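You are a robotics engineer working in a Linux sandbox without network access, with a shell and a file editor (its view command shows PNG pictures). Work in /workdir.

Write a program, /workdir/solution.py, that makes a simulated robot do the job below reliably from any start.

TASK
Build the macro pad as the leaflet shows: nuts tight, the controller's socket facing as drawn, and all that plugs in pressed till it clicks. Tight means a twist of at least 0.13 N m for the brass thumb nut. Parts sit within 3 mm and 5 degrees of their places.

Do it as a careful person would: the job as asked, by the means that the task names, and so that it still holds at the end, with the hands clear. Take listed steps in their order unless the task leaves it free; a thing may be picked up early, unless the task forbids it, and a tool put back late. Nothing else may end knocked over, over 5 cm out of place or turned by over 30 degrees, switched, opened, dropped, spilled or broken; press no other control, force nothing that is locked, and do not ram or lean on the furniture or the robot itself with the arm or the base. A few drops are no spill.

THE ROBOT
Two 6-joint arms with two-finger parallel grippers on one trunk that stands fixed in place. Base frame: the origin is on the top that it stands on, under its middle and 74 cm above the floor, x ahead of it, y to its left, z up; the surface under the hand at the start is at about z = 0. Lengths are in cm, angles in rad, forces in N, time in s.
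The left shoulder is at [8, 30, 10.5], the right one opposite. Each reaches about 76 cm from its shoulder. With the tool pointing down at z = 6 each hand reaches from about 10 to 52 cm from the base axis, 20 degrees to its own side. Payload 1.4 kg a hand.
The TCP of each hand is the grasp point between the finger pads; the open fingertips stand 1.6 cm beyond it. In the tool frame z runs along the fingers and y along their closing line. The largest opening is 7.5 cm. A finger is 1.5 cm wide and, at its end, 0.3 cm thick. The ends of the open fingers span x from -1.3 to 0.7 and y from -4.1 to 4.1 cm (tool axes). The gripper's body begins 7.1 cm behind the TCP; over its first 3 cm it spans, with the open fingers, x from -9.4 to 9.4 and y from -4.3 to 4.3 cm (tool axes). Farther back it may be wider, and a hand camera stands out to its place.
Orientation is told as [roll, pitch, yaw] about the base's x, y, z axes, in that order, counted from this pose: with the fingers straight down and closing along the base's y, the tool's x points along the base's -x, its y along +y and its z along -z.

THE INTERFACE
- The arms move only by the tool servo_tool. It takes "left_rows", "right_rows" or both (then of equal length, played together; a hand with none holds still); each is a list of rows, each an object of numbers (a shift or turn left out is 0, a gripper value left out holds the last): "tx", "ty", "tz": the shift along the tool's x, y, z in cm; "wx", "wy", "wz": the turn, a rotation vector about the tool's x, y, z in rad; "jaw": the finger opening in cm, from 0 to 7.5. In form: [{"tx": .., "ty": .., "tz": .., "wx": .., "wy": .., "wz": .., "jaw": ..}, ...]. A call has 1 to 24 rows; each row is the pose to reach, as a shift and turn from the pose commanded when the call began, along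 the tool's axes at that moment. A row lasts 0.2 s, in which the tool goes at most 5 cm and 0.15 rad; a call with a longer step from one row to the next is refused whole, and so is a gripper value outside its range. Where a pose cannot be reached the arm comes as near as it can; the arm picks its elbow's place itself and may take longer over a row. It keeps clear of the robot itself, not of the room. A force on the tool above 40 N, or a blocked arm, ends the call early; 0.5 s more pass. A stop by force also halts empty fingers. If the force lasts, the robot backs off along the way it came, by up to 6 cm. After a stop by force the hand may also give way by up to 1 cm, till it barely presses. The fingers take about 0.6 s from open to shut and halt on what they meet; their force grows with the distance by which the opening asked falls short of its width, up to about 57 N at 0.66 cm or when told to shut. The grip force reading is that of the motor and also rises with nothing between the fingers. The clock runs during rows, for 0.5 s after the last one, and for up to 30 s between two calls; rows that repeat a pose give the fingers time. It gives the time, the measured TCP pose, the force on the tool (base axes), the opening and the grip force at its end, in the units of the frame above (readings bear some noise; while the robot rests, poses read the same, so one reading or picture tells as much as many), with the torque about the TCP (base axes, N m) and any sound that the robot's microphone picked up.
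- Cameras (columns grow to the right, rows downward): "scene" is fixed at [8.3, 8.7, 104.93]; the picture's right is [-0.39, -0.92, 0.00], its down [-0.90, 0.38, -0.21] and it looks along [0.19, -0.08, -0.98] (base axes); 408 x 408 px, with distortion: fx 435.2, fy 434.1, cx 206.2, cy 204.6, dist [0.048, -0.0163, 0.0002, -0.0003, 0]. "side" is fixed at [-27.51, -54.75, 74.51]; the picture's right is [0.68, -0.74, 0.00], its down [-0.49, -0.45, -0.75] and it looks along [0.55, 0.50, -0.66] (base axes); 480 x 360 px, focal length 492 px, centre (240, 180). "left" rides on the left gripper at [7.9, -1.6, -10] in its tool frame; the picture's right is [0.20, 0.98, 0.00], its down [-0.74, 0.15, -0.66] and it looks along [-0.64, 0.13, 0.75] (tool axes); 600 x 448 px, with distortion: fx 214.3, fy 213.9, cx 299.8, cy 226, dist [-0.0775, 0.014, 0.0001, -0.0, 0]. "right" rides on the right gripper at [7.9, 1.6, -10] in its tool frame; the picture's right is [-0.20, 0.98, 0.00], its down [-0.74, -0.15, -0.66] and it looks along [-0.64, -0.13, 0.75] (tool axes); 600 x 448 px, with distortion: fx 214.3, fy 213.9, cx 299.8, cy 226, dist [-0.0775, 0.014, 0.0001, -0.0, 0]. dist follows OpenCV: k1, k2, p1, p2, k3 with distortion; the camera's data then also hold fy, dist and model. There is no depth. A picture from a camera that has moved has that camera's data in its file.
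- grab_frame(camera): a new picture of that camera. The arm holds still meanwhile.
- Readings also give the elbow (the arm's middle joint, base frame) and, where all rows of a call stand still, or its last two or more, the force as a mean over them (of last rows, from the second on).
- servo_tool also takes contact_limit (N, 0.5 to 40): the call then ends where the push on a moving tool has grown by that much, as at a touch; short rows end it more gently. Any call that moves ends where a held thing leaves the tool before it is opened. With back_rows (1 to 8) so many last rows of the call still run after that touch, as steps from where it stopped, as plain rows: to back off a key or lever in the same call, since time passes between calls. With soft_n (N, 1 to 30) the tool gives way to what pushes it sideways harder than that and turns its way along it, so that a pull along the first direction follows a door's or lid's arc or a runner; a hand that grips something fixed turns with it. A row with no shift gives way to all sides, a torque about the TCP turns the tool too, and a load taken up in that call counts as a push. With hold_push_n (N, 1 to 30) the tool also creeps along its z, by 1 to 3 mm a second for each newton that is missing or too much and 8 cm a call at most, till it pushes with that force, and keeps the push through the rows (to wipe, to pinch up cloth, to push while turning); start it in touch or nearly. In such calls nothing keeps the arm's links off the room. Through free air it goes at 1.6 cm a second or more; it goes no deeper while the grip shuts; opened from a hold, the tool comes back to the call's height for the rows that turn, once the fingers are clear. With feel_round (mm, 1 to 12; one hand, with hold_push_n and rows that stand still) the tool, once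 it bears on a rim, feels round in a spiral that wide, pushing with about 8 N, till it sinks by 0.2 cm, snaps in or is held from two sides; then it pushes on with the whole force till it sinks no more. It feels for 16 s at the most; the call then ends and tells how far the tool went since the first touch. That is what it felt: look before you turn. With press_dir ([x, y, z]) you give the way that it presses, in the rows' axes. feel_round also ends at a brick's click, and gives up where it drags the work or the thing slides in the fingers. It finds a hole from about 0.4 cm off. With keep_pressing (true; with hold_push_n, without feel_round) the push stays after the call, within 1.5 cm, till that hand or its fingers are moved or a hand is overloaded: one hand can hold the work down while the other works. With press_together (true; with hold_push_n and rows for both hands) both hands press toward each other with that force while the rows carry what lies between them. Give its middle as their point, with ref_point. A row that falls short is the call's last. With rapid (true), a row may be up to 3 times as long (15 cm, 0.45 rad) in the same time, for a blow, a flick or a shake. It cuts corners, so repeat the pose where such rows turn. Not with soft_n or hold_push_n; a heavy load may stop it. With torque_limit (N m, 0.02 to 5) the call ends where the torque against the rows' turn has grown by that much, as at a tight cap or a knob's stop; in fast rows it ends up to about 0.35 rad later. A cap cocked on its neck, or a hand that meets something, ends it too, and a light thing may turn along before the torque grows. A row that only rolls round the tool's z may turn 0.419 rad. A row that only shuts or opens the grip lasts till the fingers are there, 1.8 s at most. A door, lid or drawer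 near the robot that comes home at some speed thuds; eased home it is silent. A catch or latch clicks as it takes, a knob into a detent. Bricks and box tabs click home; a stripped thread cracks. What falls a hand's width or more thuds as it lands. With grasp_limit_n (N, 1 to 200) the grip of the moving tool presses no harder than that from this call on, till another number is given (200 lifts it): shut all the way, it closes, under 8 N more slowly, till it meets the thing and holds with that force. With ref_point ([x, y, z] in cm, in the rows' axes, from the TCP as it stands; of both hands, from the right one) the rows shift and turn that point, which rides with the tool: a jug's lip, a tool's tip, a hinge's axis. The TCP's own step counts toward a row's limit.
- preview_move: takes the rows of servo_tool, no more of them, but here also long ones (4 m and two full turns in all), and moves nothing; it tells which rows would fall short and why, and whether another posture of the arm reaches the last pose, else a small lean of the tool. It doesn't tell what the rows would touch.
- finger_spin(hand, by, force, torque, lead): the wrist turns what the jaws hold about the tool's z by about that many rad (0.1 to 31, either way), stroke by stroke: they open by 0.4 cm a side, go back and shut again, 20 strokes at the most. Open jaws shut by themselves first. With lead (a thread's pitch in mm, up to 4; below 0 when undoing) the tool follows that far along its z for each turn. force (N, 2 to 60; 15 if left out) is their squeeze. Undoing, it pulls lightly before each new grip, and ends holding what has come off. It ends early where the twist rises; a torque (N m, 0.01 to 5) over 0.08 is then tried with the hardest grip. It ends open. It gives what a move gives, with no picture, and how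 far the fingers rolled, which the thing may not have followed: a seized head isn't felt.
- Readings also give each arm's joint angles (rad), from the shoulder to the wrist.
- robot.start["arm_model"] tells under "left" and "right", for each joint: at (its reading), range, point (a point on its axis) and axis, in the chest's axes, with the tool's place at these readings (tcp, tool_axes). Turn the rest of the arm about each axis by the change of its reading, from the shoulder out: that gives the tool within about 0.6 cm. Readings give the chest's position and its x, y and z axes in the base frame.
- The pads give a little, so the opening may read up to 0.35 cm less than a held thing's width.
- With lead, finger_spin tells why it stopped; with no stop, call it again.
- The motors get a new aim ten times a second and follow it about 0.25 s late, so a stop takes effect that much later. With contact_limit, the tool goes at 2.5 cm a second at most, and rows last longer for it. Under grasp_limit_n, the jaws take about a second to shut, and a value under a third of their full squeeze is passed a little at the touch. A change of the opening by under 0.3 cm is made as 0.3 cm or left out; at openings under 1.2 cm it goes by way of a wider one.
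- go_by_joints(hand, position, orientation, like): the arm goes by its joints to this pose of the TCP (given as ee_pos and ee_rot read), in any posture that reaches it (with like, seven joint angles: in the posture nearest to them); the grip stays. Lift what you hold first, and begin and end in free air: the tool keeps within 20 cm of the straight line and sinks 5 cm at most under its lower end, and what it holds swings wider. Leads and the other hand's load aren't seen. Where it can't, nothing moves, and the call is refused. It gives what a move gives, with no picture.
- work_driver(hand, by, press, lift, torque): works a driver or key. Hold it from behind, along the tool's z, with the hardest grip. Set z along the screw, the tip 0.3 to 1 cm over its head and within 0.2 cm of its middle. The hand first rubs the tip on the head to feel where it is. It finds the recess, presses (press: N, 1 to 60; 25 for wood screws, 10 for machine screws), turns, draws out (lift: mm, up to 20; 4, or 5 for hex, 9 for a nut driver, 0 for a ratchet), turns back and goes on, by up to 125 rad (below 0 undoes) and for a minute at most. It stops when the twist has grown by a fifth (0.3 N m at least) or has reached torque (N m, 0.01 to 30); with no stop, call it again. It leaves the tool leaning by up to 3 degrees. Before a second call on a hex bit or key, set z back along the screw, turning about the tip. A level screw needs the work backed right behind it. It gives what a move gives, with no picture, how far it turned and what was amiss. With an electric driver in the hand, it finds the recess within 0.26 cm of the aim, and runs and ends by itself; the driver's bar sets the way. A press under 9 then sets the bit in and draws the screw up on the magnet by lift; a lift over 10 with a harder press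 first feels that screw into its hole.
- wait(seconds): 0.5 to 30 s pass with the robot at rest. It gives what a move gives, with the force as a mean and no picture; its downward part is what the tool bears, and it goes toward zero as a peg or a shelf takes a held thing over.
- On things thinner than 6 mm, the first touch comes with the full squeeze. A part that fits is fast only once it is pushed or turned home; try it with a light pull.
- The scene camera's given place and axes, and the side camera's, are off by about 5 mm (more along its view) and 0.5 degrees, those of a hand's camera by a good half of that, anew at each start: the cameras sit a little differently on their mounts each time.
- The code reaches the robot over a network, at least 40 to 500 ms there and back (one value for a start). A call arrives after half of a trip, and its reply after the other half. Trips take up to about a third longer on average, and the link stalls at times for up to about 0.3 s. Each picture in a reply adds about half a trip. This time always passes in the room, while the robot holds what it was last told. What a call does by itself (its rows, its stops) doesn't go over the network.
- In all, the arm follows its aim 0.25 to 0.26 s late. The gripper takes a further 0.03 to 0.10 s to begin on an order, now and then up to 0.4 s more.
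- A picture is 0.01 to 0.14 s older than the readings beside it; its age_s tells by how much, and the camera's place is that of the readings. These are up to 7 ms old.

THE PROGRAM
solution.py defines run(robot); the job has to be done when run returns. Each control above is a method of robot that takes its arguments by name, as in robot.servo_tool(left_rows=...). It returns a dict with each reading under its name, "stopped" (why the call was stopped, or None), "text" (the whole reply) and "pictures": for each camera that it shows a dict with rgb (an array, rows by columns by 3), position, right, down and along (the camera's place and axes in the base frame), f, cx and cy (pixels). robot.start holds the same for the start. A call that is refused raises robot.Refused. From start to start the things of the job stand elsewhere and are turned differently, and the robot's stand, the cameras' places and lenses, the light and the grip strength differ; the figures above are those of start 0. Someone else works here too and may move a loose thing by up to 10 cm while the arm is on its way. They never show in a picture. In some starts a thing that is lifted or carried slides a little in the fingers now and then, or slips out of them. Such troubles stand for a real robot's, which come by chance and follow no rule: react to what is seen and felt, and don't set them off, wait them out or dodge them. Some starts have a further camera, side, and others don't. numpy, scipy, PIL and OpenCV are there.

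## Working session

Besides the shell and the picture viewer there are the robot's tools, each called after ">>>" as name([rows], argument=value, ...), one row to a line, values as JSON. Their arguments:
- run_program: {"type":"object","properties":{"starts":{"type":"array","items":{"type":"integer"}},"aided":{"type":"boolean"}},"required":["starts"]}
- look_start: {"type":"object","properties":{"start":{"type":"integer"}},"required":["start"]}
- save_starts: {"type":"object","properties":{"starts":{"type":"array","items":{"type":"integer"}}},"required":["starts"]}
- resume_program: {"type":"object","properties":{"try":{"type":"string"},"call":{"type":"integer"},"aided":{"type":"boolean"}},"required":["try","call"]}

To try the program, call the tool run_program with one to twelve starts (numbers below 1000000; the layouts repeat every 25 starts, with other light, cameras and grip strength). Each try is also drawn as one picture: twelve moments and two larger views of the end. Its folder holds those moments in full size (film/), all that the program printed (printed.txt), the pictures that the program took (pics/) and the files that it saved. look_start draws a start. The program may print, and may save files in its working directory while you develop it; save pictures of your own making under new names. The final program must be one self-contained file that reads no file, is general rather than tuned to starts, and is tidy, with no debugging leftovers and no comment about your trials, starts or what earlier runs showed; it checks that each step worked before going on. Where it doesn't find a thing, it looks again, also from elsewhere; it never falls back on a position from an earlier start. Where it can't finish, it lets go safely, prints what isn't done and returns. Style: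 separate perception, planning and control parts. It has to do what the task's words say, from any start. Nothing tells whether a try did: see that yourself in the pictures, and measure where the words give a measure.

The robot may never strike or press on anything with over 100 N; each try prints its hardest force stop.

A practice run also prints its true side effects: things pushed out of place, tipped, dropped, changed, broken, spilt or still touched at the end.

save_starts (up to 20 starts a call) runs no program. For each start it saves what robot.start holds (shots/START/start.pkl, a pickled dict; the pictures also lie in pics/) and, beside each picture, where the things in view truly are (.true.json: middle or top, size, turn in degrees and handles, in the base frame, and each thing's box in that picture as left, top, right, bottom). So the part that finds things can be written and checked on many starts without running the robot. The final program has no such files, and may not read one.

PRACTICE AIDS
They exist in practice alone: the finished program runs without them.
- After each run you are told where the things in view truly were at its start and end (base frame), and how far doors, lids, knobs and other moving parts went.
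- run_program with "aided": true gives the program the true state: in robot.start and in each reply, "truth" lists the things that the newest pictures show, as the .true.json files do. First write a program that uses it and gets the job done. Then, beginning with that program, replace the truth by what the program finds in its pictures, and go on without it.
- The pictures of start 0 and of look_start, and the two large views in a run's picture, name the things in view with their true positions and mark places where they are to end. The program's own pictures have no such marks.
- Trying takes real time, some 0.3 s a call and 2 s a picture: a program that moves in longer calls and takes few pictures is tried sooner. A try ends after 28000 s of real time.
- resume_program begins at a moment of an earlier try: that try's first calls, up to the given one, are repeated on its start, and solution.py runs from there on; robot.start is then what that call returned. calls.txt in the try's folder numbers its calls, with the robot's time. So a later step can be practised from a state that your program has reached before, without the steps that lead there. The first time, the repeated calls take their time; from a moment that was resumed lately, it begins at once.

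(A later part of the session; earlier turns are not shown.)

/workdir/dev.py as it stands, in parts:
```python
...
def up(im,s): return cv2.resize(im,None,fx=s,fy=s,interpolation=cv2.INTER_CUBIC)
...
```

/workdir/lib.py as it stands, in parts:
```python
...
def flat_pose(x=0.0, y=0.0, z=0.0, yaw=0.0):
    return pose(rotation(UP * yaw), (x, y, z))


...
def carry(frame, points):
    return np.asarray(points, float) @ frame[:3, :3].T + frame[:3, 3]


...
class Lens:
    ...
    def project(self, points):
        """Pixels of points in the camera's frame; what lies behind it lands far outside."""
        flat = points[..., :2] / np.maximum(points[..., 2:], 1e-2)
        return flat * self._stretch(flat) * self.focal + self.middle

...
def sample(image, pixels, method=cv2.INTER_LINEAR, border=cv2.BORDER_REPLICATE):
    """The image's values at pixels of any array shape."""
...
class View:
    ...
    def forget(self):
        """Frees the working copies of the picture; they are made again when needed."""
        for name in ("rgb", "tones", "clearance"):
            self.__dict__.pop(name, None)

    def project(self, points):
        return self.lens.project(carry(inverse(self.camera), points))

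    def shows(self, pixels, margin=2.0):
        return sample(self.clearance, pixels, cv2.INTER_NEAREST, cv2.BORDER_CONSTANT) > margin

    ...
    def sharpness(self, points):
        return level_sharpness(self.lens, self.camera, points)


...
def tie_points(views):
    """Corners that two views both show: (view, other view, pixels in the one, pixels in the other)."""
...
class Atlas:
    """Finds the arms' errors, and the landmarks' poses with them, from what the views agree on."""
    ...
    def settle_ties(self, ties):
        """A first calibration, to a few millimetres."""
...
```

>>> run_program(starts=[1,2,3,5,6,8,9,10,11,12,13,14])

```text
start 1: the program ran to its end; ended at 92 s after 41 calls; force stops 0; side effects: none; picture: runs/009_start1/film.png
truly, at the start (base frame, cm): macro pad base middle [24.2, -38.0, 1.6], turned -90.0 degrees; cork sheet middle [39.6, -38.0, 1.3], turned -90.0 degrees; green circuit board middle [9.4, -57.4, 1.7], turned -27.0 degrees; white spacer middle [39.1, -61.6, 1.3], turned -88.0 degrees; macro pad switch plate middle [22.8, -13.6, 1.4], turned -89.0 degrees; orange top frame middle [39.6, -14.5, 1.4], turned -90.0 degrees; brass thumb nut middle [30.1, -34.1, 0.7], turned -126.0 degrees; brass thumb nut middle [31.0, -17.6, 0.7], turned 25.0 degrees; blue controller board middle [5.6, -52.1, 0.6], turned 99.0 degrees; small display middle [30.5, -63.3, 0.5], turned -53.0 degrees; red key switch middle [28.7, -21.8, 0.8], turned -55.0 degrees; yellow key switch middle [33.4, -42.1, 0.8], turned 131.0 degrees; green key switch middle [17.6, -40.5, 0.8], turned -159.0 degrees; blue key switch middle [24.0, -61.4, 0.8], turned 139.0 degrees; red keycap middle [15.6, -10.4, 0.6], turned -38.0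 degrees; yellow keycap middle [31.6, -28.7, 0.6], turned 50.0 degrees
truly, at the end (base frame, cm): macro pad base middle [24.2, -38.0, 1.6], turned -90.0 degrees; cork sheet middle [39.6, -38.0, 1.3], turned -90.0 degrees; green circuit board middle [9.4, -57.4, 1.7], turned -27.0 degrees; white spacer middle [39.1, -61.6, 1.3], turned -88.0 degrees; macro pad switch plate middle [22.8, -13.6, 1.4], turned -89.0 degrees; orange top frame middle [39.6, -14.5, 1.4], turned -90.0 degrees; brass thumb nut middle [30.1, -34.1, 0.7], turned -126.0 degrees; brass thumb nut middle [31.0, -17.6, 0.7], turned 25.0 degrees; blue controller board middle [5.6, -52.1, 0.6], turned 99.0 degrees; small display middle [30.5, -63.3, 0.5], turned -53.0 degrees; red key switch middle [28.7, -21.8, 0.8], turned -55.0 degrees; yellow key switch middle [33.4, -42.1, 0.8], turned 131.0 degrees; green key switch middle [17.6, -40.5, 0.8], turned -159.0 degrees; blue key switch middle [24.0, -61.4, 0.8], turned 139.0 degrees; red keycap middle [15.6, -10.4, 0.6], turned -38.0 degrees; yellow keycap middle [31.6, -28.7, 0.6], turned 50.0 degrees
19 144 2

start 2: the program ran to its end; ended at 61 s after 38 calls; force stops 0; side effects: none; picture: runs/009_start2/film.png
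truly, at the start (base frame, cm): macro pad base middle [17.9, -14.3, 1.6], turned 34.0 degrees; cork sheet middle [39.6, -18.0, 1.3], turned -90.0 degrees; green circuit board middle [28.2, -40.3, 2.2], turned 83.0 degrees; white spacer middle [39.6, -41.5, 1.3], turned -90.0 degrees; macro pad switch plate middle [24.4, 5.4, 1.4], turned -96.0 degrees; orange top frame middle [39.6, 5.5, 1.4], turned -90.0 degrees; brass thumb nut middle [33.0, -18.9, 0.7], turned 175.0 degrees; brass thumb nut middle [31.6, -1.3, 0.7], turned 152.0 degrees; blue controller board middle [47.4, -27.4, 0.6], turned 164.0 degrees; small display middle [47.4, -17.1, 0.5], turned -174.0 degrees; red key switch middle [47.2, -39.0, 0.8], turned 153.0 degrees; yellow key switch middle [34.4, -39.8, 0.8], turned -174.0 degrees; green key switch middle [2.7, -10.1, 0.8], turned -123.0 degrees; blue key switch middle [18.0, -48.1, 0.8], turned 85.0 degrees; red keycap middle [31.0, 8.0, 0.6], turned 57.0 degrees; yellow keycap middle [32.6, -10.2, 0.6], turned 76.0 degrees
truly, at the end (base frame, cm): macro pad base middle [17.9, -14.3, 1.6], turned 34.0 degrees; cork sheet middle [39.6, -18.0, 1.3], turned -90.0 degrees; green circuit board middle [28.2, -40.3, 2.2], turned 83.0 degrees; white spacer middle [39.6, -41.5, 1.3], turned -90.0 degrees; macro pad switch plate middle [24.4, 5.4, 1.4], turned -96.0 degrees; orange top frame middle [39.6, 5.5, 1.4], turned -90.0 degrees; brass thumb nut middle [33.0, -18.9, 0.7], turned 175.0 degrees; brass thumb nut middle [31.6, -1.3, 0.7], turned 152.0 degrees; blue controller board middle [47.4, -27.4, 0.6], turned 164.0 degrees; small display middle [47.4, -17.1, 0.5], turned -174.0 degrees; red key switch middle [47.2, -39.0, 0.8], turned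 153.0 degrees; yellow key switch middle [34.4, -39.8, 0.8], turned -174.0 degrees; green key switch middle [2.7, -10.1, 0.8], turned -123.0 degrees; red keycap middle [31.0, 8.0, 0.6], turned 57.0 degrees; yellow keycap middle [32.6, -10.2, 0.6], turned 76.0 degrees; green keycap middle [56.0, 6.6, 0.6], turned -137.0 degrees
19 119 2

start 3: the program ran to its end; ended at 67 s after 37 calls; force stops 0; side effects: none; picture: runs/009_start3/film.png
truly, at the start (base frame, cm): macro pad base middle [12.3, -12.4, 1.6], turned -19.0 degrees; cork sheet middle [39.6, -18.0, 1.3], turned -90.0 degrees; green circuit board middle [16.6, -30.1, 1.1], turned 96.0 degrees; white spacer middle [42.1, -41.5, 0.8], turned -86.0 degrees; macro pad switch plate middle [24.1, 5.2, 1.4], turned -88.0 degrees; orange top frame middle [39.6, 5.5, 1.4], turned -90.0 degrees; brass thumb nut middle [16.8, -49.7, 0.7], turned 168.0 degrees; brass thumb nut middle [9.7, -0.9, 0.7], turned 87.0 degrees; blue controller board middle [15.4, 11.7, 0.6], turned 152.0 degrees; small display middle [22.2, -28.2, 0.5], turned -180.0 degrees; red key switch middle [32.8, -25.6, 0.8], turned 64.0 degrees; yellow key switch middle [32.9, -44.8, 0.8], turned -109.0 degrees; green key switch middle [27.8, -38.4, 0.8], turned -87.0 degrees; blue key switch middle [35.0, -30.8, 0.8], turned 156.0 degrees; red keycap middle [31.9, 12.7, 0.6], turned -19.0 degrees; yellow keycap middle [30.0, -16.5, 0.6], turned 2.0 degrees
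truly, at the end (base frame, cm): macro pad base middle [12.3, -12.4, 1.6], turned -19.0 degrees; cork sheet middle [39.6, -18.0, 1.3], turned -90.0 degrees; green circuit board middle [16.6, -30.1, 1.1], turned 96.0 degrees; white spacer middle [42.1, -41.5, 0.8], turned -86.0 degrees; macro pad switch plate middle [24.1, 5.2, 1.4], turned -88.0 degrees; orange top frame middle [39.6, 5.5, 1.4], turned -90.0 degrees; brass thumb nut middle [16.8, -49.7, 0.7], turned 168.0 degrees; brass thumb nut middle [9.7, -0.9, 0.7], turned 87.0 degrees; blue controller board middle [15.4, 11.7, 0.6], turned 152.0 degrees; small display middle [22.2, -28.2, 0.5], turned -180.0 degrees; red key switch middle [32.8, -25.6, 0.8], turned 64.0 degrees; yellow key switch middle [32.9, -44.8, 0.8], turned -109.0 degrees; green key switch middle [27.8, -38.4, 0.8], turned -87.0 degrees; blue key switch middle [35.0, -30.8, 0.8], turned 156.0 degrees; red keycap middle [31.9, 12.7, 0.6], turned -19.0 degrees; yellow keycap middle [30.0, -16.5, 0.6], turned 2.0 degrees
19 117 2

start 5: the program ran to its end; ended at 69 s after 42 calls; force stops 0; side effects: none; picture: runs/009_start5/film.png
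truly, at the start (base frame, cm): macro pad base middle [14.3, -1.0, 1.6], turned 78.0 degrees; cork sheet middle [39.7, -8.3, 1.3], turned -96.0 degrees; green circuit board middle [29.5, -26.9, 2.4], turned 0.0 degrees; white spacer middle [39.6, -31.5, 1.3], turned -90.0 degrees; macro pad switch plate middle [24.2, 15.5, 1.4], turned -90.0 degrees; orange top frame middle [39.1, 15.2, 1.4], turned -92.0 degrees; brass thumb nut middle [32.2, -17.1, 0.7], turned 9.0 degrees; brass thumb nut middle [32.2, 1.5, 0.7], turned -26.0 degrees; blue controller board middle [27.6, -10.8, 0.6], turned -148.0 degrees; small display middle [44.3, -34.7, 0.5], turned -118.0 degrees; red key switch middle [18.5, -28.8, 0.8], turned -87.0 degrees; yellow key switch middle [33.7, -34.6, 0.8], turned -26.0 degrees; green key switch middle [23.5, -40.7, 0.8], turned 173.0 degrees; blue key switch middle [16.6, -19.0, 0.8], turned -131.0 degrees; red keycap middle [26.6, -1.6, 0.6], turned 136.0 degrees; yellow keycap middle [27.8, -5.6, 0.6], turned 79.0 degrees
truly, at the end (base frame, cm): macro pad base middle [14.3, -1.0, 1.6], turned 78.0 degrees; cork sheet middle [39.7, -8.3, 1.3], turned -96.0 degrees; green circuit board middle [29.5, -26.9, 2.4], turned 0.0 degrees; white spacer middle [39.6, -31.5, 1.3], turned -90.0 degrees; macro pad switch plate middle [24.2, 15.5, 1.4], turned -90.0 degrees; orange top frame middle [39.1, 15.2, 1.4], turned -92.0 degrees; brass thumb nut middle [32.2, -17.1, 0.7], turned 9.0 degrees; brass thumb nut middle [32.2, 1.5, 0.7], turned -26.0 degrees; blue controller board middle [27.6, -10.8, 0.6], turned -148.0 degrees; small display middle [44.3, -34.7, 0.5], turned -118.0 degrees; red key switch middle [18.5, -28.8, 0.8], turned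 -87.0 degrees; yellow key switch middle [33.7, -34.6, 0.8], turned -26.0 degrees; green key switch middle [23.5, -40.7, 0.8], turned 173.0 degrees; blue key switch middle [16.6, -19.0, 0.8], turned -131.0 degrees; red keycap middle [26.6, -1.6, 0.6], turned 136.0 degrees; yellow keycap middle [27.8, -5.6, 0.6], turned 79.0 degrees
19 121 2

start 6: the program ran to its end; ended at 67 s after 39 calls; force stops 0; side effects: none; picture: runs/009_start6/film.png
truly, at the start (base frame, cm): macro pad base middle [24.7, -17.6, 1.6], turned -93.0 degrees; cork sheet middle [39.6, -18.0, 1.3], turned -90.0 degrees; green circuit board middle [37.1, -34.0, 2.5], turned 61.0 degrees; white spacer middle [39.6, -41.5, 1.3], turned -90.0 degrees; macro pad switch plate middle [24.2, 5.5, 1.4], turned -90.0 degrees; orange top frame middle [39.6, 5.5, 1.4], turned -90.0 degrees; brass thumb nut middle [45.9, -50.6, 0.7], turned -139.0 degrees; brass thumb nut middle [33.4, -12.2, 0.7], turned -180.0 degrees; blue controller board middle [5.6, 13.1, 0.6], turned -7.0 degrees; small display middle [16.8, -43.3, 0.5], turned 117.0 degrees; red key switch middle [13.9, -14.3, 0.8], turned -61.0 degrees; yellow key switch middle [50.1, -45.9, 0.8], turned 56.0 degrees; green key switch middle [44.8, -30.8, 0.8], turned -23.0 degrees; blue key switch middle [28.6, -47.7, 0.8], turned -36.0 degrees; red keycap middle [8.7, -3.4, 0.6], turned 95.0 degrees; yellow keycap middle [16.0, -10.6, 0.6], turned 178.0 degrees
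truly, at the end (base frame, cm): macro pad base middle [24.7, -17.6, 1.6], turned -93.0 degrees; cork sheet middle [39.6, -18.0, 1.3], turned -90.0 degrees; green circuit board middle [37.1, -34.0, 2.5], turned 61.0 degrees; white spacer middle [39.6, -41.5, 1.3], turned -90.0 degrees; macro pad switch plate middle [24.2, 5.5, 1.4], turned -90.0 degrees; orange top frame middle [39.6, 5.5, 1.4], turned -90.0 degrees; brass thumb nut middle [45.9, -50.6, 0.7], turned -139.0 degrees; brass thumb nut middle [33.4, -12.2, 0.7], turned -180.0 degrees; blue controller board middle [5.6, 13.1, 0.6], turned -7.0 degrees; small display middle [16.8, -43.3, 0.5], turned 117.0 degrees; red key switch middle [13.9, -14.3, 0.8], turned -61.0 degrees; yellow key switch middle [50.1, -45.9, 0.8], turned 56.0 degrees; green key switch middle [44.8, -30.8, 0.8], turned -23.0 degrees; blue key switch middle [28.6, -47.7, 0.8], turned -36.0 degrees; red keycap middle [8.7, -3.4, 0.6], turned 95.0 degrees; yellow keycap middle [16.0, -10.6, 0.6], turned 178.0 degrees
19 133 2

start 8: the program ran to its end; ended at 64 s after 41 calls; force stops 0; side effects: none; picture: runs/009_start8/film.png
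truly, at the start (base frame, cm): macro pad base middle [24.2, -9.4, 1.6], turned -99.0 degrees; cork sheet middle [41.1, -7.2, 1.3], turned -84.0 degrees; green circuit board middle [20.2, -32.2, 2.2], turned -78.0 degrees; white spacer middle [39.6, -31.5, 1.3], turned -90.0 degrees; macro pad switch plate middle [24.2, 15.5, 1.4], turned -90.0 degrees; orange top frame middle [38.3, 16.2, 1.4], turned -91.0 degrees; brass thumb nut middle [33.7, -41.5, 0.7], turned 163.0 degrees; brass thumb nut middle [30.8, 19.5, 0.7], turned -93.0 degrees; blue controller board middle [10.5, -8.2, 0.6], turned 92.0 degrees; small display middle [11.0, -0.6, 0.5], turned -5.0 degrees; red key switch middle [16.6, -1.2, 0.8], turned 126.0 degrees; yellow key switch middle [45.1, -39.8, 0.8], turned -51.0 degrees; green key switch middle [29.6, 13.3, 0.8], turned -110.0 degrees; blue key switch middle [50.4, -28.4, 0.8], turned -100.0 degrees; red keycap middle [15.5, 12.2, 0.6], turned 24.0 degrees; yellow keycap middle [46.1, 16.1, 0.6], turned -94.0 degrees
truly, at the end (base frame, cm): macro pad base middle [24.2, -9.4, 1.6], turned -99.0 degrees; cork sheet middle [41.1, -7.2, 1.3], turned -84.0 degrees; green circuit board middle [20.2, -32.2, 2.2], turned -78.0 degrees; white spacer middle [39.6, -31.5, 1.3], turned -90.0 degrees; macro pad switch plate middle [24.2, 15.5, 1.4], turned -90.0 degrees; orange top frame middle [38.3, 16.2, 1.4], turned -91.0 degrees; brass thumb nut middle [33.7, -41.5, 0.7], turned 163.0 degrees; brass thumb nut middle [30.8, 19.5, 0.7], turned -93.0 degrees; blue controller board middle [10.5, -8.2, 0.6], turned 92.0 degrees; small display middle [11.0, -0.6, 0.5], turned -5.0 degrees; red key switch middle [16.6, -1.2, 0.8], turned 126.0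 degrees; green key switch middle [29.6, 13.3, 0.8], turned -110.0 degrees; blue key switch middle [50.4, -28.4, 0.8], turned -100.0 degrees; red keycap middle [15.5, 12.2, 0.6], turned 24.0 degrees; yellow keycap middle [46.1, 16.1, 0.6], turned -94.0 degrees; green keycap middle [16.3, -17.0, 0.6], turned -173.0 degrees
19 125 2

start 9: the program ran to its end; ended at 64 s after 38 calls; force stops 0; side effects: none; picture: runs/009_start9/film.png
truly, at the start (base frame, cm): macro pad base middle [24.2, -18.0, 1.6], turned -90.0 degrees; cork sheet middle [39.8, -17.6, 1.3], turned -91.0 degrees; green circuit board middle [37.4, -19.9, 2.5], turned 109.0 degrees; white spacer middle [39.6, -41.5, 1.3], turned -90.0 degrees; macro pad switch plate middle [24.2, 5.5, 1.4], turned -90.0 degrees; orange top frame middle [38.2, 5.0, 1.4], turned -86.0 degrees; brass thumb nut middle [21.2, -43.6, 0.7], turned 13.0 degrees; brass thumb nut middle [30.1, 3.8, 0.7], turned -62.0 degrees; blue controller board middle [31.8, -28.3, 0.6], turned -65.0 degrees; small display middle [38.4, 5.9, 0.5], turned -51.0 degrees; red key switch middle [12.0, -25.6, 0.8], turned 17.0 degrees; yellow key switch middle [44.8, -39.3, 0.8], turned -175.0 degrees; green key switch middle [30.1, -5.8, 0.8], turned -156.0 degrees; blue key switch middle [13.7, -36.4, 0.8], turned 95.0 degrees; red keycap middle [13.8, -8.4, 0.6], turned -76.0 degrees; yellow keycap middle [13.0, 3.0, 0.6], turned 78.0 degrees
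truly, at the end (base frame, cm): macro pad base middle [24.2, -18.0, 1.6], turned -90.0 degrees; cork sheet middle [39.8, -17.6, 1.3], turned -91.0 degrees; green circuit board middle [37.4, -19.9, 2.5], turned 109.0 degrees; white spacer middle [39.6, -41.5, 1.3], turned -90.0 degrees; macro pad switch plate middle [24.2, 5.5, 1.4], turned -90.0 degrees; orange top frame middle [38.2, 5.0, 1.4], turned -86.0 degrees; brass thumb nut middle [21.2, -43.6, 0.7], turned 13.0 degrees; brass thumb nut middle [30.1, 3.8, 0.7], turned -62.0 degrees; blue controller board middle [31.8, -28.3, 0.6], turned -65.0 degrees; small display middle [38.4, 5.9, 0.5], turned -51.0 degrees; red key switch middle [12.0, -25.6, 0.8], turned 17.0 degrees; yellow key switch middle [44.8, -39.3, 0.8], turned -175.0 degrees; green key switch middle [30.1, -5.8, 0.8], turned -156.0 degrees; blue key switch middle [13.7, -36.4, 0.8], turned 95.0 degrees; red keycap middle [13.8, -8.4, 0.6], turned -76.0 degrees; yellow keycap middle [13.0, 3.0, 0.6], turned 78.0 degrees
19 114 2

start 10: the program ran to its end; ended at 56 s after 35 calls; force stops 0; side effects: none; picture: runs/009_start10/film.png
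truly, at the start (base frame, cm): macro pad base middle [24.6, -29.7, 1.6], turned -88.0 degrees; cork sheet middle [39.6, -28.0, 1.3], turned -90.0 degrees; green circuit board middle [15.7, -50.1, 2.0], turned 38.0 degrees; white spacer middle [39.6, -51.5, 1.3], turned -90.0 degrees; macro pad switch plate middle [22.6, -7.4, 1.4], turned -90.0 degrees; orange top frame middle [41.7, -4.9, 1.4], turned -106.0 degrees; brass thumb nut middle [47.2, -50.2, 0.7], turned 61.0 degrees; brass thumb nut middle [3.6, -9.4, 0.7], turned -62.0 degrees; small display middle [32.3, -54.8, 0.5], turned 84.0 degrees; red key switch middle [18.2, -22.0, 0.8], turned -158.0 degrees; yellow key switch middle [32.5, -32.1, 0.8], turned 124.0 degrees; green key switch middle [30.2, -41.1, 0.8], turned 73.0 degrees; blue key switch middle [14.7, -29.3, 0.8], turned -179.0 degrees; red keycap middle [33.9, -36.7, 0.6], turned -78.0 degrees; yellow keycap middle [30.9, -27.5, 0.6], turned -95.0 degrees; green keycap middle [28.8, -16.6, 0.6], turned 100.0 degrees
truly, at the end (base frame, cm): macro pad base middle [24.6, -29.7, 1.6], turned -88.0 degrees; cork sheet middle [39.6, -28.0, 1.3], turned -90.0 degrees; green circuit board middle [15.7, -50.1, 2.0], turned 38.0 degrees; white spacer middle [39.6, -51.5, 1.3], turned -90.0 degrees; macro pad switch plate middle [22.6, -7.4, 1.4], turned -90.0 degrees; orange top frame middle [41.7, -4.9, 1.4], turned -106.0 degrees; brass thumb nut middle [47.2, -50.2, 0.7], turned 61.0 degrees; brass thumb nut middle [3.6, -9.4, 0.7], turned -62.0 degrees; small display middle [32.3, -54.8, 0.5], turned 84.0 degrees; red key switch middle [18.2, -22.0, 0.8], turned -158.0 degrees; yellow key switch middle [32.5, -32.1, 0.8], turned 124.0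 degrees; green key switch middle [30.2, -41.1, 0.8], turned 73.0 degrees; blue key switch middle [14.7, -29.3, 0.8], turned -179.0 degrees; red keycap middle [33.9, -36.7, 0.6], turned -78.0 degrees; yellow keycap middle [30.9, -27.5, 0.6], turned -95.0 degrees; green keycap middle [28.8, -16.6, 0.6], turned 100.0 degrees
19 112 2

start 11: the program ran to its end; ended at 73 s after 40 calls; force stops 0; side effects: none; picture: runs/009_start11/film.png
truly, at the start (base frame, cm): macro pad base middle [15.4, -62.0, 1.6], turned -69.0 degrees; cork sheet middle [41.0, -37.0, 1.3], turned -90.0 degrees; green circuit board middle [39.6, -58.9, 2.5], turned 86.0 degrees; white spacer middle [39.6, -61.5, 1.3], turned -90.0 degrees; macro pad switch plate middle [24.0, -14.8, 1.4], turned -90.0 degrees; orange top frame middle [40.8, -15.5, 1.4], turned -90.0 degrees; brass thumb nut middle [13.8, -39.5, 0.7], turned 137.0 degrees; brass thumb nut middle [48.6, -10.8, 0.7], turned -38.0 degrees; blue controller board middle [35.1, -18.4, 0.6], turned 167.0 degrees; small display middle [25.0, -42.9, 0.5], turned 53.0 degrees; red key switch middle [21.5, -38.7, 0.8], turned -129.0 degrees; yellow key switch middle [32.4, -58.5, 0.8], turned -52.0 degrees; green key switch middle [18.7, -42.9, 0.8], turned 140.0 degrees; blue key switch middle [25.3, -37.0, 0.8], turned -120.0 degrees; red keycap middle [33.0, -19.3, 0.6], turned 2.0 degrees; yellow keycap middle [35.1, -34.2, 0.6], turned -86.0 degrees
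truly, at the end (base frame, cm): macro pad base middle [15.4, -62.0, 1.6], turned -69.0 degrees; cork sheet middle [41.0, -37.0, 1.3], turned -90.0 degrees; green circuit board middle [39.6, -58.9, 2.5], turned 86.0 degrees; white spacer middle [39.6, -61.5, 1.3], turned -90.0 degrees; macro pad switch plate middle [24.0, -14.8, 1.4], turned -90.0 degrees; orange top frame middle [40.8, -15.5, 1.4], turned -90.0 degrees; brass thumb nut middle [13.8, -39.5, 0.7], turned 137.0 degrees; brass thumb nut middle [48.6, -10.8, 0.7], turned -38.0 degrees; blue controller board middle [35.1, -18.4, 0.6], turned 167.0 degrees; small display middle [25.0, -42.9, 0.5], turned 53.0 degrees; red key switch middle [21.5, -38.7, 0.8], turned -129.0 degrees; yellow key switch middle [32.4, -58.5, 0.8], turned -52.0 degrees; green key switch middle [18.7, -42.9, 0.8], turned 140.0 degrees; blue key switch middle [25.3, -37.0, 0.8], turned -120.0 degrees; red keycap middle [33.0, -19.3, 0.6], turned 2.0 degrees; yellow keycap middle [35.1, -34.2, 0.6], turned -86.0 degrees
19 144 2

start 12: the program ran to its end; ended at 58 s after 38 calls; force stops 0; side effects: none; picture: runs/009_start12/film.png
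truly, at the start (base frame, cm): macro pad base middle [23.3, -21.1, 1.6], turned -94.0 degrees; cork sheet middle [37.9, -17.9, 1.3], turned -94.0 degrees; green circuit board middle [20.6, -40.8, 1.1], turned -15.0 degrees; white spacer middle [39.6, -41.5, 1.3], turned -90.0 degrees; macro pad switch plate middle [25.9, 5.5, 1.4], turned -93.0 degrees; orange top frame middle [39.0, 4.8, 1.4], turned -94.0 degrees; brass thumb nut middle [33.3, -52.8, 0.7], turned -49.0 degrees; brass thumb nut middle [53.6, 3.1, 0.7], turned -166.0 degrees; blue controller board middle [31.1, -14.9, 0.6], turned -28.0 degrees; small display middle [10.3, 2.8, 0.5], turned -77.0 degrees; red key switch middle [6.6, -16.7, 0.8], turned 135.0 degrees; green key switch middle [46.6, -0.2, 0.8], turned -54.0 degrees; blue key switch middle [29.2, -50.3, 0.8], turned 29.0 degrees; red keycap middle [31.2, -23.3, 0.6], turned 169.0 degrees; yellow keycap middle [49.8, 4.0, 0.6], turned -80.0 degrees; green keycap middle [12.0, -7.8, 0.6], turned 2.0 degrees
truly, at the end (base frame, cm): macro pad base middle [23.3, -21.1, 1.6], turned -94.0 degrees; cork sheet middle [37.9, -17.9, 1.3], turned -94.0 degrees; green circuit board middle [20.6, -40.8, 1.1], turned -15.0 degrees; white spacer middle [39.6, -41.5, 1.3], turned -90.0 degrees; macro pad switch plate middle [25.9, 5.5, 1.4], turned -93.0 degrees; orange top frame middle [39.0, 4.8, 1.4], turned -94.0 degrees; brass thumb nut middle [33.3, -52.8, 0.7], turned -49.0 degrees; brass thumb nut middle [53.6, 3.1, 0.7], turned -166.0 degrees; blue controller board middle [31.1, -14.9, 0.6], turned -28.0 degrees; small display middle [10.3, 2.8, 0.5], turned -77.0 degrees; red key switch middle [6.6, -16.7, 0.8], turned 135.0 degrees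; yellow key switch middle [22.6, -49.5, 0.8], turned -178.0 degrees; green key switch middle [46.6, -0.2, 0.8], turned -54.0 degrees; blue key switch middle [29.2, -50.3, 0.8], turned 29.0 degrees; red keycap middle [31.2, -23.3, 0.6], turned 169.0 degrees; yellow keycap middle [49.8, 4.0, 0.6], turned -80.0 degrees
19 123 2

start 13: the program ran to its end; ended at 80 s after 42 calls; force stops 0; side effects: none; picture: runs/009_start13/film.png
truly, at the start (base frame, cm): macro pad base middle [9.5, -15.4, 1.6], turned 12.0 degrees; cork sheet middle [39.6, -18.0, 1.7], turned -90.0 degrees; green circuit board middle [33.4, -31.0, 1.8], turned 72.0 degrees; white spacer middle [39.6, -41.5, 1.3], turned -90.0 degrees; macro pad switch plate middle [25.5, 5.4, 1.4], turned -96.0 degrees; orange top frame middle [39.6, 5.5, 1.4], turned -90.0 degrees; brass thumb nut middle [23.3, -16.5, 0.7], turned -17.0 degrees; brass thumb nut middle [50.9, 15.3, 0.7], turned 42.0 degrees; blue controller board middle [8.7, 1.7, 0.6], turned -150.0 degrees; small display middle [18.7, -44.4, 0.5], turned 124.0 degrees; red key switch middle [24.4, -10.3, 0.8], turned 97.0 degrees; yellow key switch middle [28.3, -14.7, 0.8], turned 61.0 degrees; green key switch middle [23.5, -21.1, 0.8], turned 94.0 degrees; blue key switch middle [20.3, -48.4, 0.8], turned -95.0 degrees; red keycap middle [38.8, 6.2, 0.6], turned 96.0 degrees; yellow keycap middle [15.1, -0.8, 0.6], turned 76.0 degrees
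truly, at the end (base frame, cm): macro pad base middle [9.5, -15.4, 1.6], turned 12.0 degrees; cork sheet middle [39.6, -18.0, 1.7], turned -90.0 degrees; green circuit board middle [33.4, -31.0, 1.8], turned 72.0 degrees; white spacer middle [39.6, -41.5, 1.3], turned -90.0 degrees; macro pad switch plate middle [25.5, 5.4, 1.4], turned -96.0 degrees; orange top frame middle [39.6, 5.5, 1.4], turned -90.0 degrees; brass thumb nut middle [23.3, -16.5, 0.7], turned -17.0 degrees; brass thumb nut middle [50.9, 15.3, 0.7], turned 42.0 degrees; blue controller board middle [8.7, 1.7, 0.6], turned -150.0 degrees; small display middle [18.7, -44.4, 0.5], turned 124.0 degrees; red key switch middle [24.4, -10.3, 0.8], turned 97.0 degrees; yellow key switch middle [28.3, -14.7, 0.8], turned 61.0 degrees; green key switch middle [23.5, -21.1, 0.8], turned 94.0 degrees; blue key switch middle [20.3, -48.4, 0.8], turned -95.0 degrees; red keycap middle [38.8, 6.2, 0.6], turned 96.0 degrees; yellow keycap middle [15.1, -0.8, 0.6], turned 76.0 degrees
19 143 2

start 14: the program ran to its end; ended at 67 s after 40 calls; force stops 0; side effects: none; picture: runs/009_start14/film.png
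truly, at the start (base frame, cm): macro pad base middle [22.1, -1.9, 1.6], turned 9.0 degrees; cork sheet middle [39.6, -8.0, 1.3], turned -90.0 degrees; green circuit board middle [26.4, -34.2, 2.3], turned 116.0 degrees; white spacer middle [40.3, -32.4, 1.3], turned -89.0 degrees; macro pad switch plate middle [24.2, 15.5, 1.4], turned -90.0 degrees; orange top frame middle [39.6, 15.5, 1.4], turned -90.0 degrees; brass thumb nut middle [52.4, -38.1, 0.7], turned -120.0 degrees; brass thumb nut middle [54.2, 18.1, 0.7], turned 153.0 degrees; blue controller board middle [45.8, -1.1, 0.6], turned -168.0 degrees; small display middle [42.4, -20.0, 0.5], turned 114.0 degrees; red key switch middle [24.9, -17.7, 0.8], turned 141.0 degrees; yellow key switch middle [13.8, -13.4, 0.8], turned 120.0 degrees; green key switch middle [46.0, -33.6, 0.8], turned 142.0 degrees; blue key switch middle [19.8, -22.5, 0.8], turned -61.0 degrees; red keycap middle [33.1, -13.4, 0.6], turned 12.0 degrees; yellow keycap middle [41.3, 8.7, 0.6], turned 104.0 degrees
truly, at the end (base frame, cm): macro pad base middle [22.1, -1.9, 1.6], turned 9.0 degrees; cork sheet middle [39.6, -8.0, 1.3], turned -90.0 degrees; green circuit board middle [26.4, -34.2, 2.3], turned 116.0 degrees; white spacer middle [40.3, -32.4, 1.3], turned -89.0 degrees; macro pad switch plate middle [24.2, 15.5, 1.4], turned -90.0 degrees; orange top frame middle [39.6, 15.5, 1.4], turned -90.0 degrees; brass thumb nut middle [52.4, -38.1, 0.7], turned -120.0 degrees; brass thumb nut middle [54.2, 18.1, 0.7], turned 153.0 degrees; blue controller board middle [45.8, -1.1, 0.6], turned -168.0 degrees; small display middle [42.4, -20.0, 0.5], turned 114.0 degrees; red key switch middle [24.9, -17.7, 0.8], turned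 141.0 degrees; yellow key switch middle [13.8, -13.4, 0.8], turned 120.0 degrees; green key switch middle [46.0, -33.6, 0.8], turned 142.0 degrees; blue key switch middle [19.8, -22.5, 0.8], turned -61.0 degrees; red keycap middle [33.1, -13.4, 0.6], turned 12.0 degrees; yellow keycap middle [41.3, 8.7, 0.6], turned 104.0 degrees
19 136 2
```

```bash
cd /workdir; sed -n 27,52p v/top.txt; cat runs/009_start11/log.txt | cut -c1-60
```

```text
05:39:01
%Cpu(s):  0.0 us,  2.4 sy,  0.0 ni, 97.6 id,  0.0 wa,  0.0 hi,  0.0 si,  0.0 st 
MiB Mem :   3984.7 total,   3343.4 free,    593.0 used,    267.0 buff/cache     
MiB Swap:      0.0 total,      0.0 free,      0.0 used.   3391.7 avail Mem 

  PID USER      PR  NI    VIRT    RES    SHR S  %CPU  %MEM     TIME+ COMMAND
    1 root      10 -10   70048  16604   9976 S   0.0   0.4   0:08.82 process_a+
    2 root      20   0       0      0      0 S   0.0   0.0   0:00.00 kthreadd
    3 root      20   0       0      0      0 S   0.0   0.0   0:00.00 pool_work+
    4 root       0 -20       0      0      0 I   0.0   0.0   0:00.00 kworker/R+
    5 root       0 -20       0      0      0 I   0.0   0.0   0:00.00 kworker/R+
    6 root       0 -20       0      0      0 I   0.0   0.0   0:00.00 kworker/R+
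    7 root       0 -20       0      0      0 I   0.0   0.0   0:00.00 kworker/R+
05:39:16
%Cpu(s):  2.6 us,  0.0 sy,  0.0 ni, 97.4 id,  0.0 wa,  0.0 hi,  0.0 si,  0.0 st 
MiB Mem :   3984.7 total,   3305.4 free,    632.0 used,    266.0 buff/cache     
MiB Swap:      0.0 total,      0.0 free,      0.0 used.   3352.7 avail Mem 

  PID USER      PR  NI    VIRT    RES    SHR S  %CPU  %MEM     TIME+ COMMAND
    1 root      10 -10   70064  16624   9976 S   4.9   0.4   0:08.89 process_a+
  441 root      20   0   21440  15728   5556 S   4.9   0.4   0:11.52 python3.13
    2 root      20   0       0      0      0 S   0.0   0.0   0:00.00 kthreadd
    3 root      20   0       0      0      0 S   0.0   0.0   0:00.00 pool_work+
    4 root       0 -20       0      0      0 I   0.0   0.0   0:00.00 kworker/R+
    5 root       0 -20       0      0      0 I   0.0   0.0   0:00.00 kworker/R+
    6 root       0 -20       0      0      0 I   0.0   0.0   0:00.00 kworker/R+
left -77.0 True [0.44 0.23 1.67 1.27 1.32 1.44] [-0.001  0.0
left -77.0 True [0.84 0.21 1.7  1.43 1.42 0.63] [-0.    -0.0
left -77.0 True [ 0.9   0.21  1.7   1.43  1.72 -0.63] [-0.00
left -77.0 True [ 1.38 -0.05  1.98  1.26  1.82 -1.36] [0.006
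left -77.0 True [ 1.66 -0.4   2.18  1.36  1.57 -1.44] [-0.01
right -77.0 True [-0.36 -0.05  1.98  1.26  1.82 -1.36] [ 0. 
right -77.0 True [-0.48 -0.33  2.21  1.35  1.34  1.21] [ 0.0
right -77.0 True [-0.27 -0.08  2.01  1.42  1.44  0.56] [ 0.0
right -77.0 True [-1.05  0.4   1.39  1.36  1.57 -0.  ] [ 0.0
right -78.0 True [-0.71 -0.05  1.98  1.26  1.82 -1.36] [-0.0
right -77.0 True [-0.26 -0.4   2.18  1.36  1.57  1.44] [ 0.0
right -77.0 True [ 0.22 -0.33  2.21  1.35  1.34  1.21] [-0.0
right -77.0 True [-2.02 -0.08  2.01  1.42  1.44  0.56] [ 0.0
right -78.0 True [-0.44  0.23  1.67  1.27  1.82 -1.44] [-0.0
right -77.0 True [ 0.77 -0.08  2.01  1.42  1.44  0.56] [ 0.0
right -77.0 True [ 1.49 -0.4   2.18  1.36  1.57  1.44] [-0.0
right -77.0 True [-1.06 -0.05  1.98  1.26  1.82 -1.36] [ 0.0
```

```bash
cd /workdir && grep -E "^05|Cpu|python" v/top.txt | paste - - - | cut -c1-50,80-170 | head -30
```

```text
05:38:30	%Cpu(s):  0.0 us,  0.0 sy,  0.0 ni,100.0 ,  0.0 st 	05:38:45
%Cpu(s): 12.5 us,  5.0 sy,  0.0 ni, 82.5 id,  0.0  	 2135 agent     20   0   19672  15948   8848 S   9.9   0.4   0:00.02 python3.13	 2121 age
 2138 agent     20   0   61648  15832  10040 R   4	05:39:01	%Cpu(s):  0.0 us,  2.4 sy,  0.0 ni, 97.6 id,  0.0 wa,  0.0 hi,  0.0 si,  0.0 st 
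05:39:16	%Cpu(s):  2.6 us,  0.0 sy,  0.0 ni, 97.4 ,  0.0 st 	  441 root      20   0   21440  15728   5556 S   4.9   0.4   0:11.52 python3.13
05:39:31	%Cpu(s):  0.0 us,  0.0 sy,  0.0 ni,100.0 ,  0.0 st 	05:39:46
%Cpu(s):  2.4 us,  0.0 sy,  0.0 ni, 95.1 id,  0.0  	 2181 agent     20   0   19140  15484   8776 S   4.9   0.4   0:00.08 python3.13	 2184 age
05:40:01	%Cpu(s): 19.0 us,  4.8 sy,  0.0 ni, 76.2 ,  0.0 st 	 2176 agent     20   0  442664 134728  50576 S  29.6   3.3   0:01.06 python3.13
05:40:17	%Cpu(s):  2.5 us,  2.5 sy,  0.0 ni, 95.0 ,  0.0 st 	  441 root      20   0   21440  15728   5556 S   4.9   0.4   0:11.77 python3.13
 2135 agent     20   0   19160  15552   8848 S   4	05:40:32	%Cpu(s):  0.0 us,  2.4 sy,  0.0 ni, 97.6 id,  0.0 wa,  0.0 hi,  0.0 si,  0.0 st 
05:40:47	%Cpu(s):  0.0 us,  0.0 sy,  0.0 ni,100.0 ,  0.0 st 	05:41:02
%Cpu(s):  0.0 us,  2.4 sy,  0.0 ni, 97.6 id,  0.0  	05:41:18	%Cpu(s): 14.3 us,  4.8 sy,  0.0 ni, 81.0 id,  0.0 wa,  0.0 hi,  0.0 si,  0.0 st 
 2216 agent     20   0  472424 164644  50684 S  24	05:41:33	%Cpu(s):  0.0 us,  0.0 sy,  0.0 ni,100.0 id,  0.0 wa,  0.0 hi,  0.0 si,  0.0 st 
05:41:48	%Cpu(s):  0.0 us,  2.4 sy,  0.0 ni, 97.6 ,  0.0 st 	05:42:03
%Cpu(s):  0.0 us,  2.4 sy,  0.0 ni, 97.6 id,  0.0  	05:42:18	%Cpu(s):  0.0 us,  2.4 sy,  0.0 ni, 97.6 id,  0.0 wa,  0.0 hi,  0.0 si,  0.0 st 
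05:42:34	%Cpu(s):  2.4 us,  2.4 sy,  0.0 ni, 95.1 ,  0.0 st 	05:42:49
%Cpu(s):  0.0 us,  0.0 sy,  0.0 ni,100.0 id,  0.0  		
```

```bash
cd /workdir && cat > prep.py <<'E'
from lib import *
import pickle,sys,glob,re
for f in sorted(glob.glob('runs/009_start*/views.pkl')):
    s=int(re.search(r'start(\d+)',f)[1]); vs=pickle.load(open(f,'rb'))
    A=Atlas([vs[0].body,vs[1].body]); A.views=vs
    ties=tie_points(vs); A.settle_ties(ties)
    print(s,sum(len(t[2]) for t in ties),[np.round(np.degrees(b.errors[6:12]),1).tolist() for b in A.bodies])
    pickle.dump(vs,open(f'v/views{s}.pkl','wb'))
E
python3 prep.py
cat >> dev.py <<'E'
import glob
KEY={'macro pad base':'base','cork sheet':'cork','green circuit board':'board','white spacer':'spacer','macro pad switch plate':'plate','orange top frame':'frame'}
def truth(s):
    th={}
    for f in glob.glob(f'/workdir/shots/{s%25}/pics/*.true.json'):
        for t in json.load(open(f))['things']: th[(t['name'],tuple(t['centre']))]=t
    return list(th.values())
def plates_true(s): return {KEY[t['name']]:t for t in truth(s) if t['name'] in KEY}
def views(s): return pickle.load(open(f'/workdir/v/views{s}.pkl','rb'))
SURVEYED=[0,1,2,3,4,5,6,7,8,9,10,11,12,13,14]
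def flat_picture(v,frame,w,h,S):
    import lib
    a,b=np.meshgrid((np.arange(int(w*S))-(int(w*S)-1)/2)/S,-(np.arange(int(h*S))-(int(h*S)-1)/2)/S)
    px=v.project(lib.carry(frame,np.stack([a,b,0*a],-1)))
    return lib.sample(v.raw,px,cv2.INTER_CUBIC)[...,::-1].copy(), v.shows(px)
def crop(v,X,half,scale):
    c=np.round(v.project(np.array([X],float))[0]).astype(int)
    im=cv2.getRectSubPix(np.ascontiguousarray(v.raw[...,::-1]),(2*half+1,2*half+1),(float(c[0]),float(c[1])))
    return up(im,scale)
E
cat > t.py <<'E'
from lib import *
from dev import *
import collections
st=collections.defaultdict(list)
ims=[]
for s in SURVEYED:
    vs=views(s); T=plates_true(s)
    for k,t in T.items():
        if t['tilt']>1: continue
        z={'base':.85,'board':t['foot_top_z'][0]+.2}.get(k,t['foot_top_z'][1])
        F=flat_pose(*t['centre'][:2],z,np.radians(t['yaw']))
        P=carry(F,[(u,v,0) for u in(-8.8,8.8) for v in (-1.5,1.5)])
        for v in vs:
            px=v.project(P); ok=v.shows(px,3)&(v.sharpness(P)>5)
            st[k]+=list(sample(v.tones,px)[ok])
    for v in vs: v.forget()
for k,a in st.items():
    print(k,len(a)); print(np.round(np.percentile(a,[3,10,25,50,75,90,97],axis=0).T,2))
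E
python3 t.py
```

```text
1 542 [[0.4, -1.2, 0.2, -4.7, -1.3, 0.1], [-0.6, 0.7, -1.0, -1.1, 1.2, 1.0]]
10 703 [[0.4, 0.6, -0.4, -0.5, 2.8, -0.1], [-0.0, 0.1, 0.4, 0.9, 1.8, -1.1]]
11 571 [[-0.1, -0.2, -0.5, 3.0, 2.8, -0.9], [0.1, -0.3, -0.0, 0.1, -1.1, -0.7]]
12 783 [[0.4, -0.4, -1.0, 0.2, -1.1, 1.0], [-0.7, 0.4, 0.4, 1.0, -1.1, -5.7]]
13 451 [[0.5, 0.0, -1.3, 2.2, -1.7, -2.5], [-0.3, 0.7, 1.7, 2.8, 0.0, 0.4]]
14 714 [[0.2, 0.5, -0.2, -0.2, 1.2, 0.7], [0.1, 0.8, 0.1, -0.1, 2.1, -3.2]]
2 798 [[-0.5, 0.8, 0.7, -0.2, -0.5, 2.1], [0.2, -0.4, 0.1, -1.0, -0.2, -2.2]]
3 627 [[-0.2, -0.7, 1.0, 2.1, -1.4, -1.6], [-0.0, -0.1, 0.7, 1.5, -2.1, 0.2]]
5 530 [[-1.0, -0.0, -0.4, 1.8, -1.7, -2.7], [0.8, -0.1, -1.5, -1.8, 1.2, 0.2]]
6 714 [[-0.5, -0.4, -0.3, 2.9, -0.0, -0.5], [0.3, 0.6, 0.5, 1.0, 1.1, -0.4]]
8 915 [[0.2, 0.1, -0.8, -0.1, -0.6, -3.6], [-0.5, 0.7, 0.2, 0.7, 0.2, 1.6]]
9 360 [[-1.6, -0.4, 1.5, 4.4, -1.4, -0.6], [0.9, -0.0, 1.1, 1.5, 3.0, 1.1]]
base 467
[[-0.83 -0.68 -0.52 -0.33 -0.06  0.09  0.2 ]
 [-0.    0.02  0.13  0.15  0.16  0.18  0.19]
 [-0.02 -0.02 -0.02 -0.01 -0.    0.    0.01]]
cork 314
[[-0.69 -0.39 -0.13 -0.05  0.    0.09  0.14]
 [-0.02  0.    0.28  0.77  0.81  0.83  0.85]
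 [-0.01  0.    0.03  0.05  0.06  0.07  0.41]]
board 241
[[-0.96 -0.8  -0.65 -0.52 -0.26  0.04  0.18]
 [-0.23 -0.1  -0.03  0.01  0.06  0.13  0.19]
 [-0.    0.01  0.15  0.37  0.45  0.52  0.64]]
spacer 268
[[-0.58 -0.22  0.14  0.41  0.51  0.55  0.66]
 [-0.02  0.    0.19  0.23  0.25  0.26  0.28]
 [-0.01 -0.   -0.    0.    0.01  0.01  0.38]]
plate 433
[[-0.2   0.    0.19  0.32  0.46  0.57  0.66]
 [-0.    0.09  0.18  0.2   0.22  0.23  0.24]
 [-0.01 -0.01 -0.01 -0.    0.    0.    0.01]]
frame 284
[[-0.89 -0.39 -0.14 -0.07 -0.01  0.06  0.1 ]
 [-0.01  0.02  0.64  1.2   1.36  1.44  1.51]
 [-0.06 -0.04 -0.01  0.02  0.05  0.08  0.1 ]]
```

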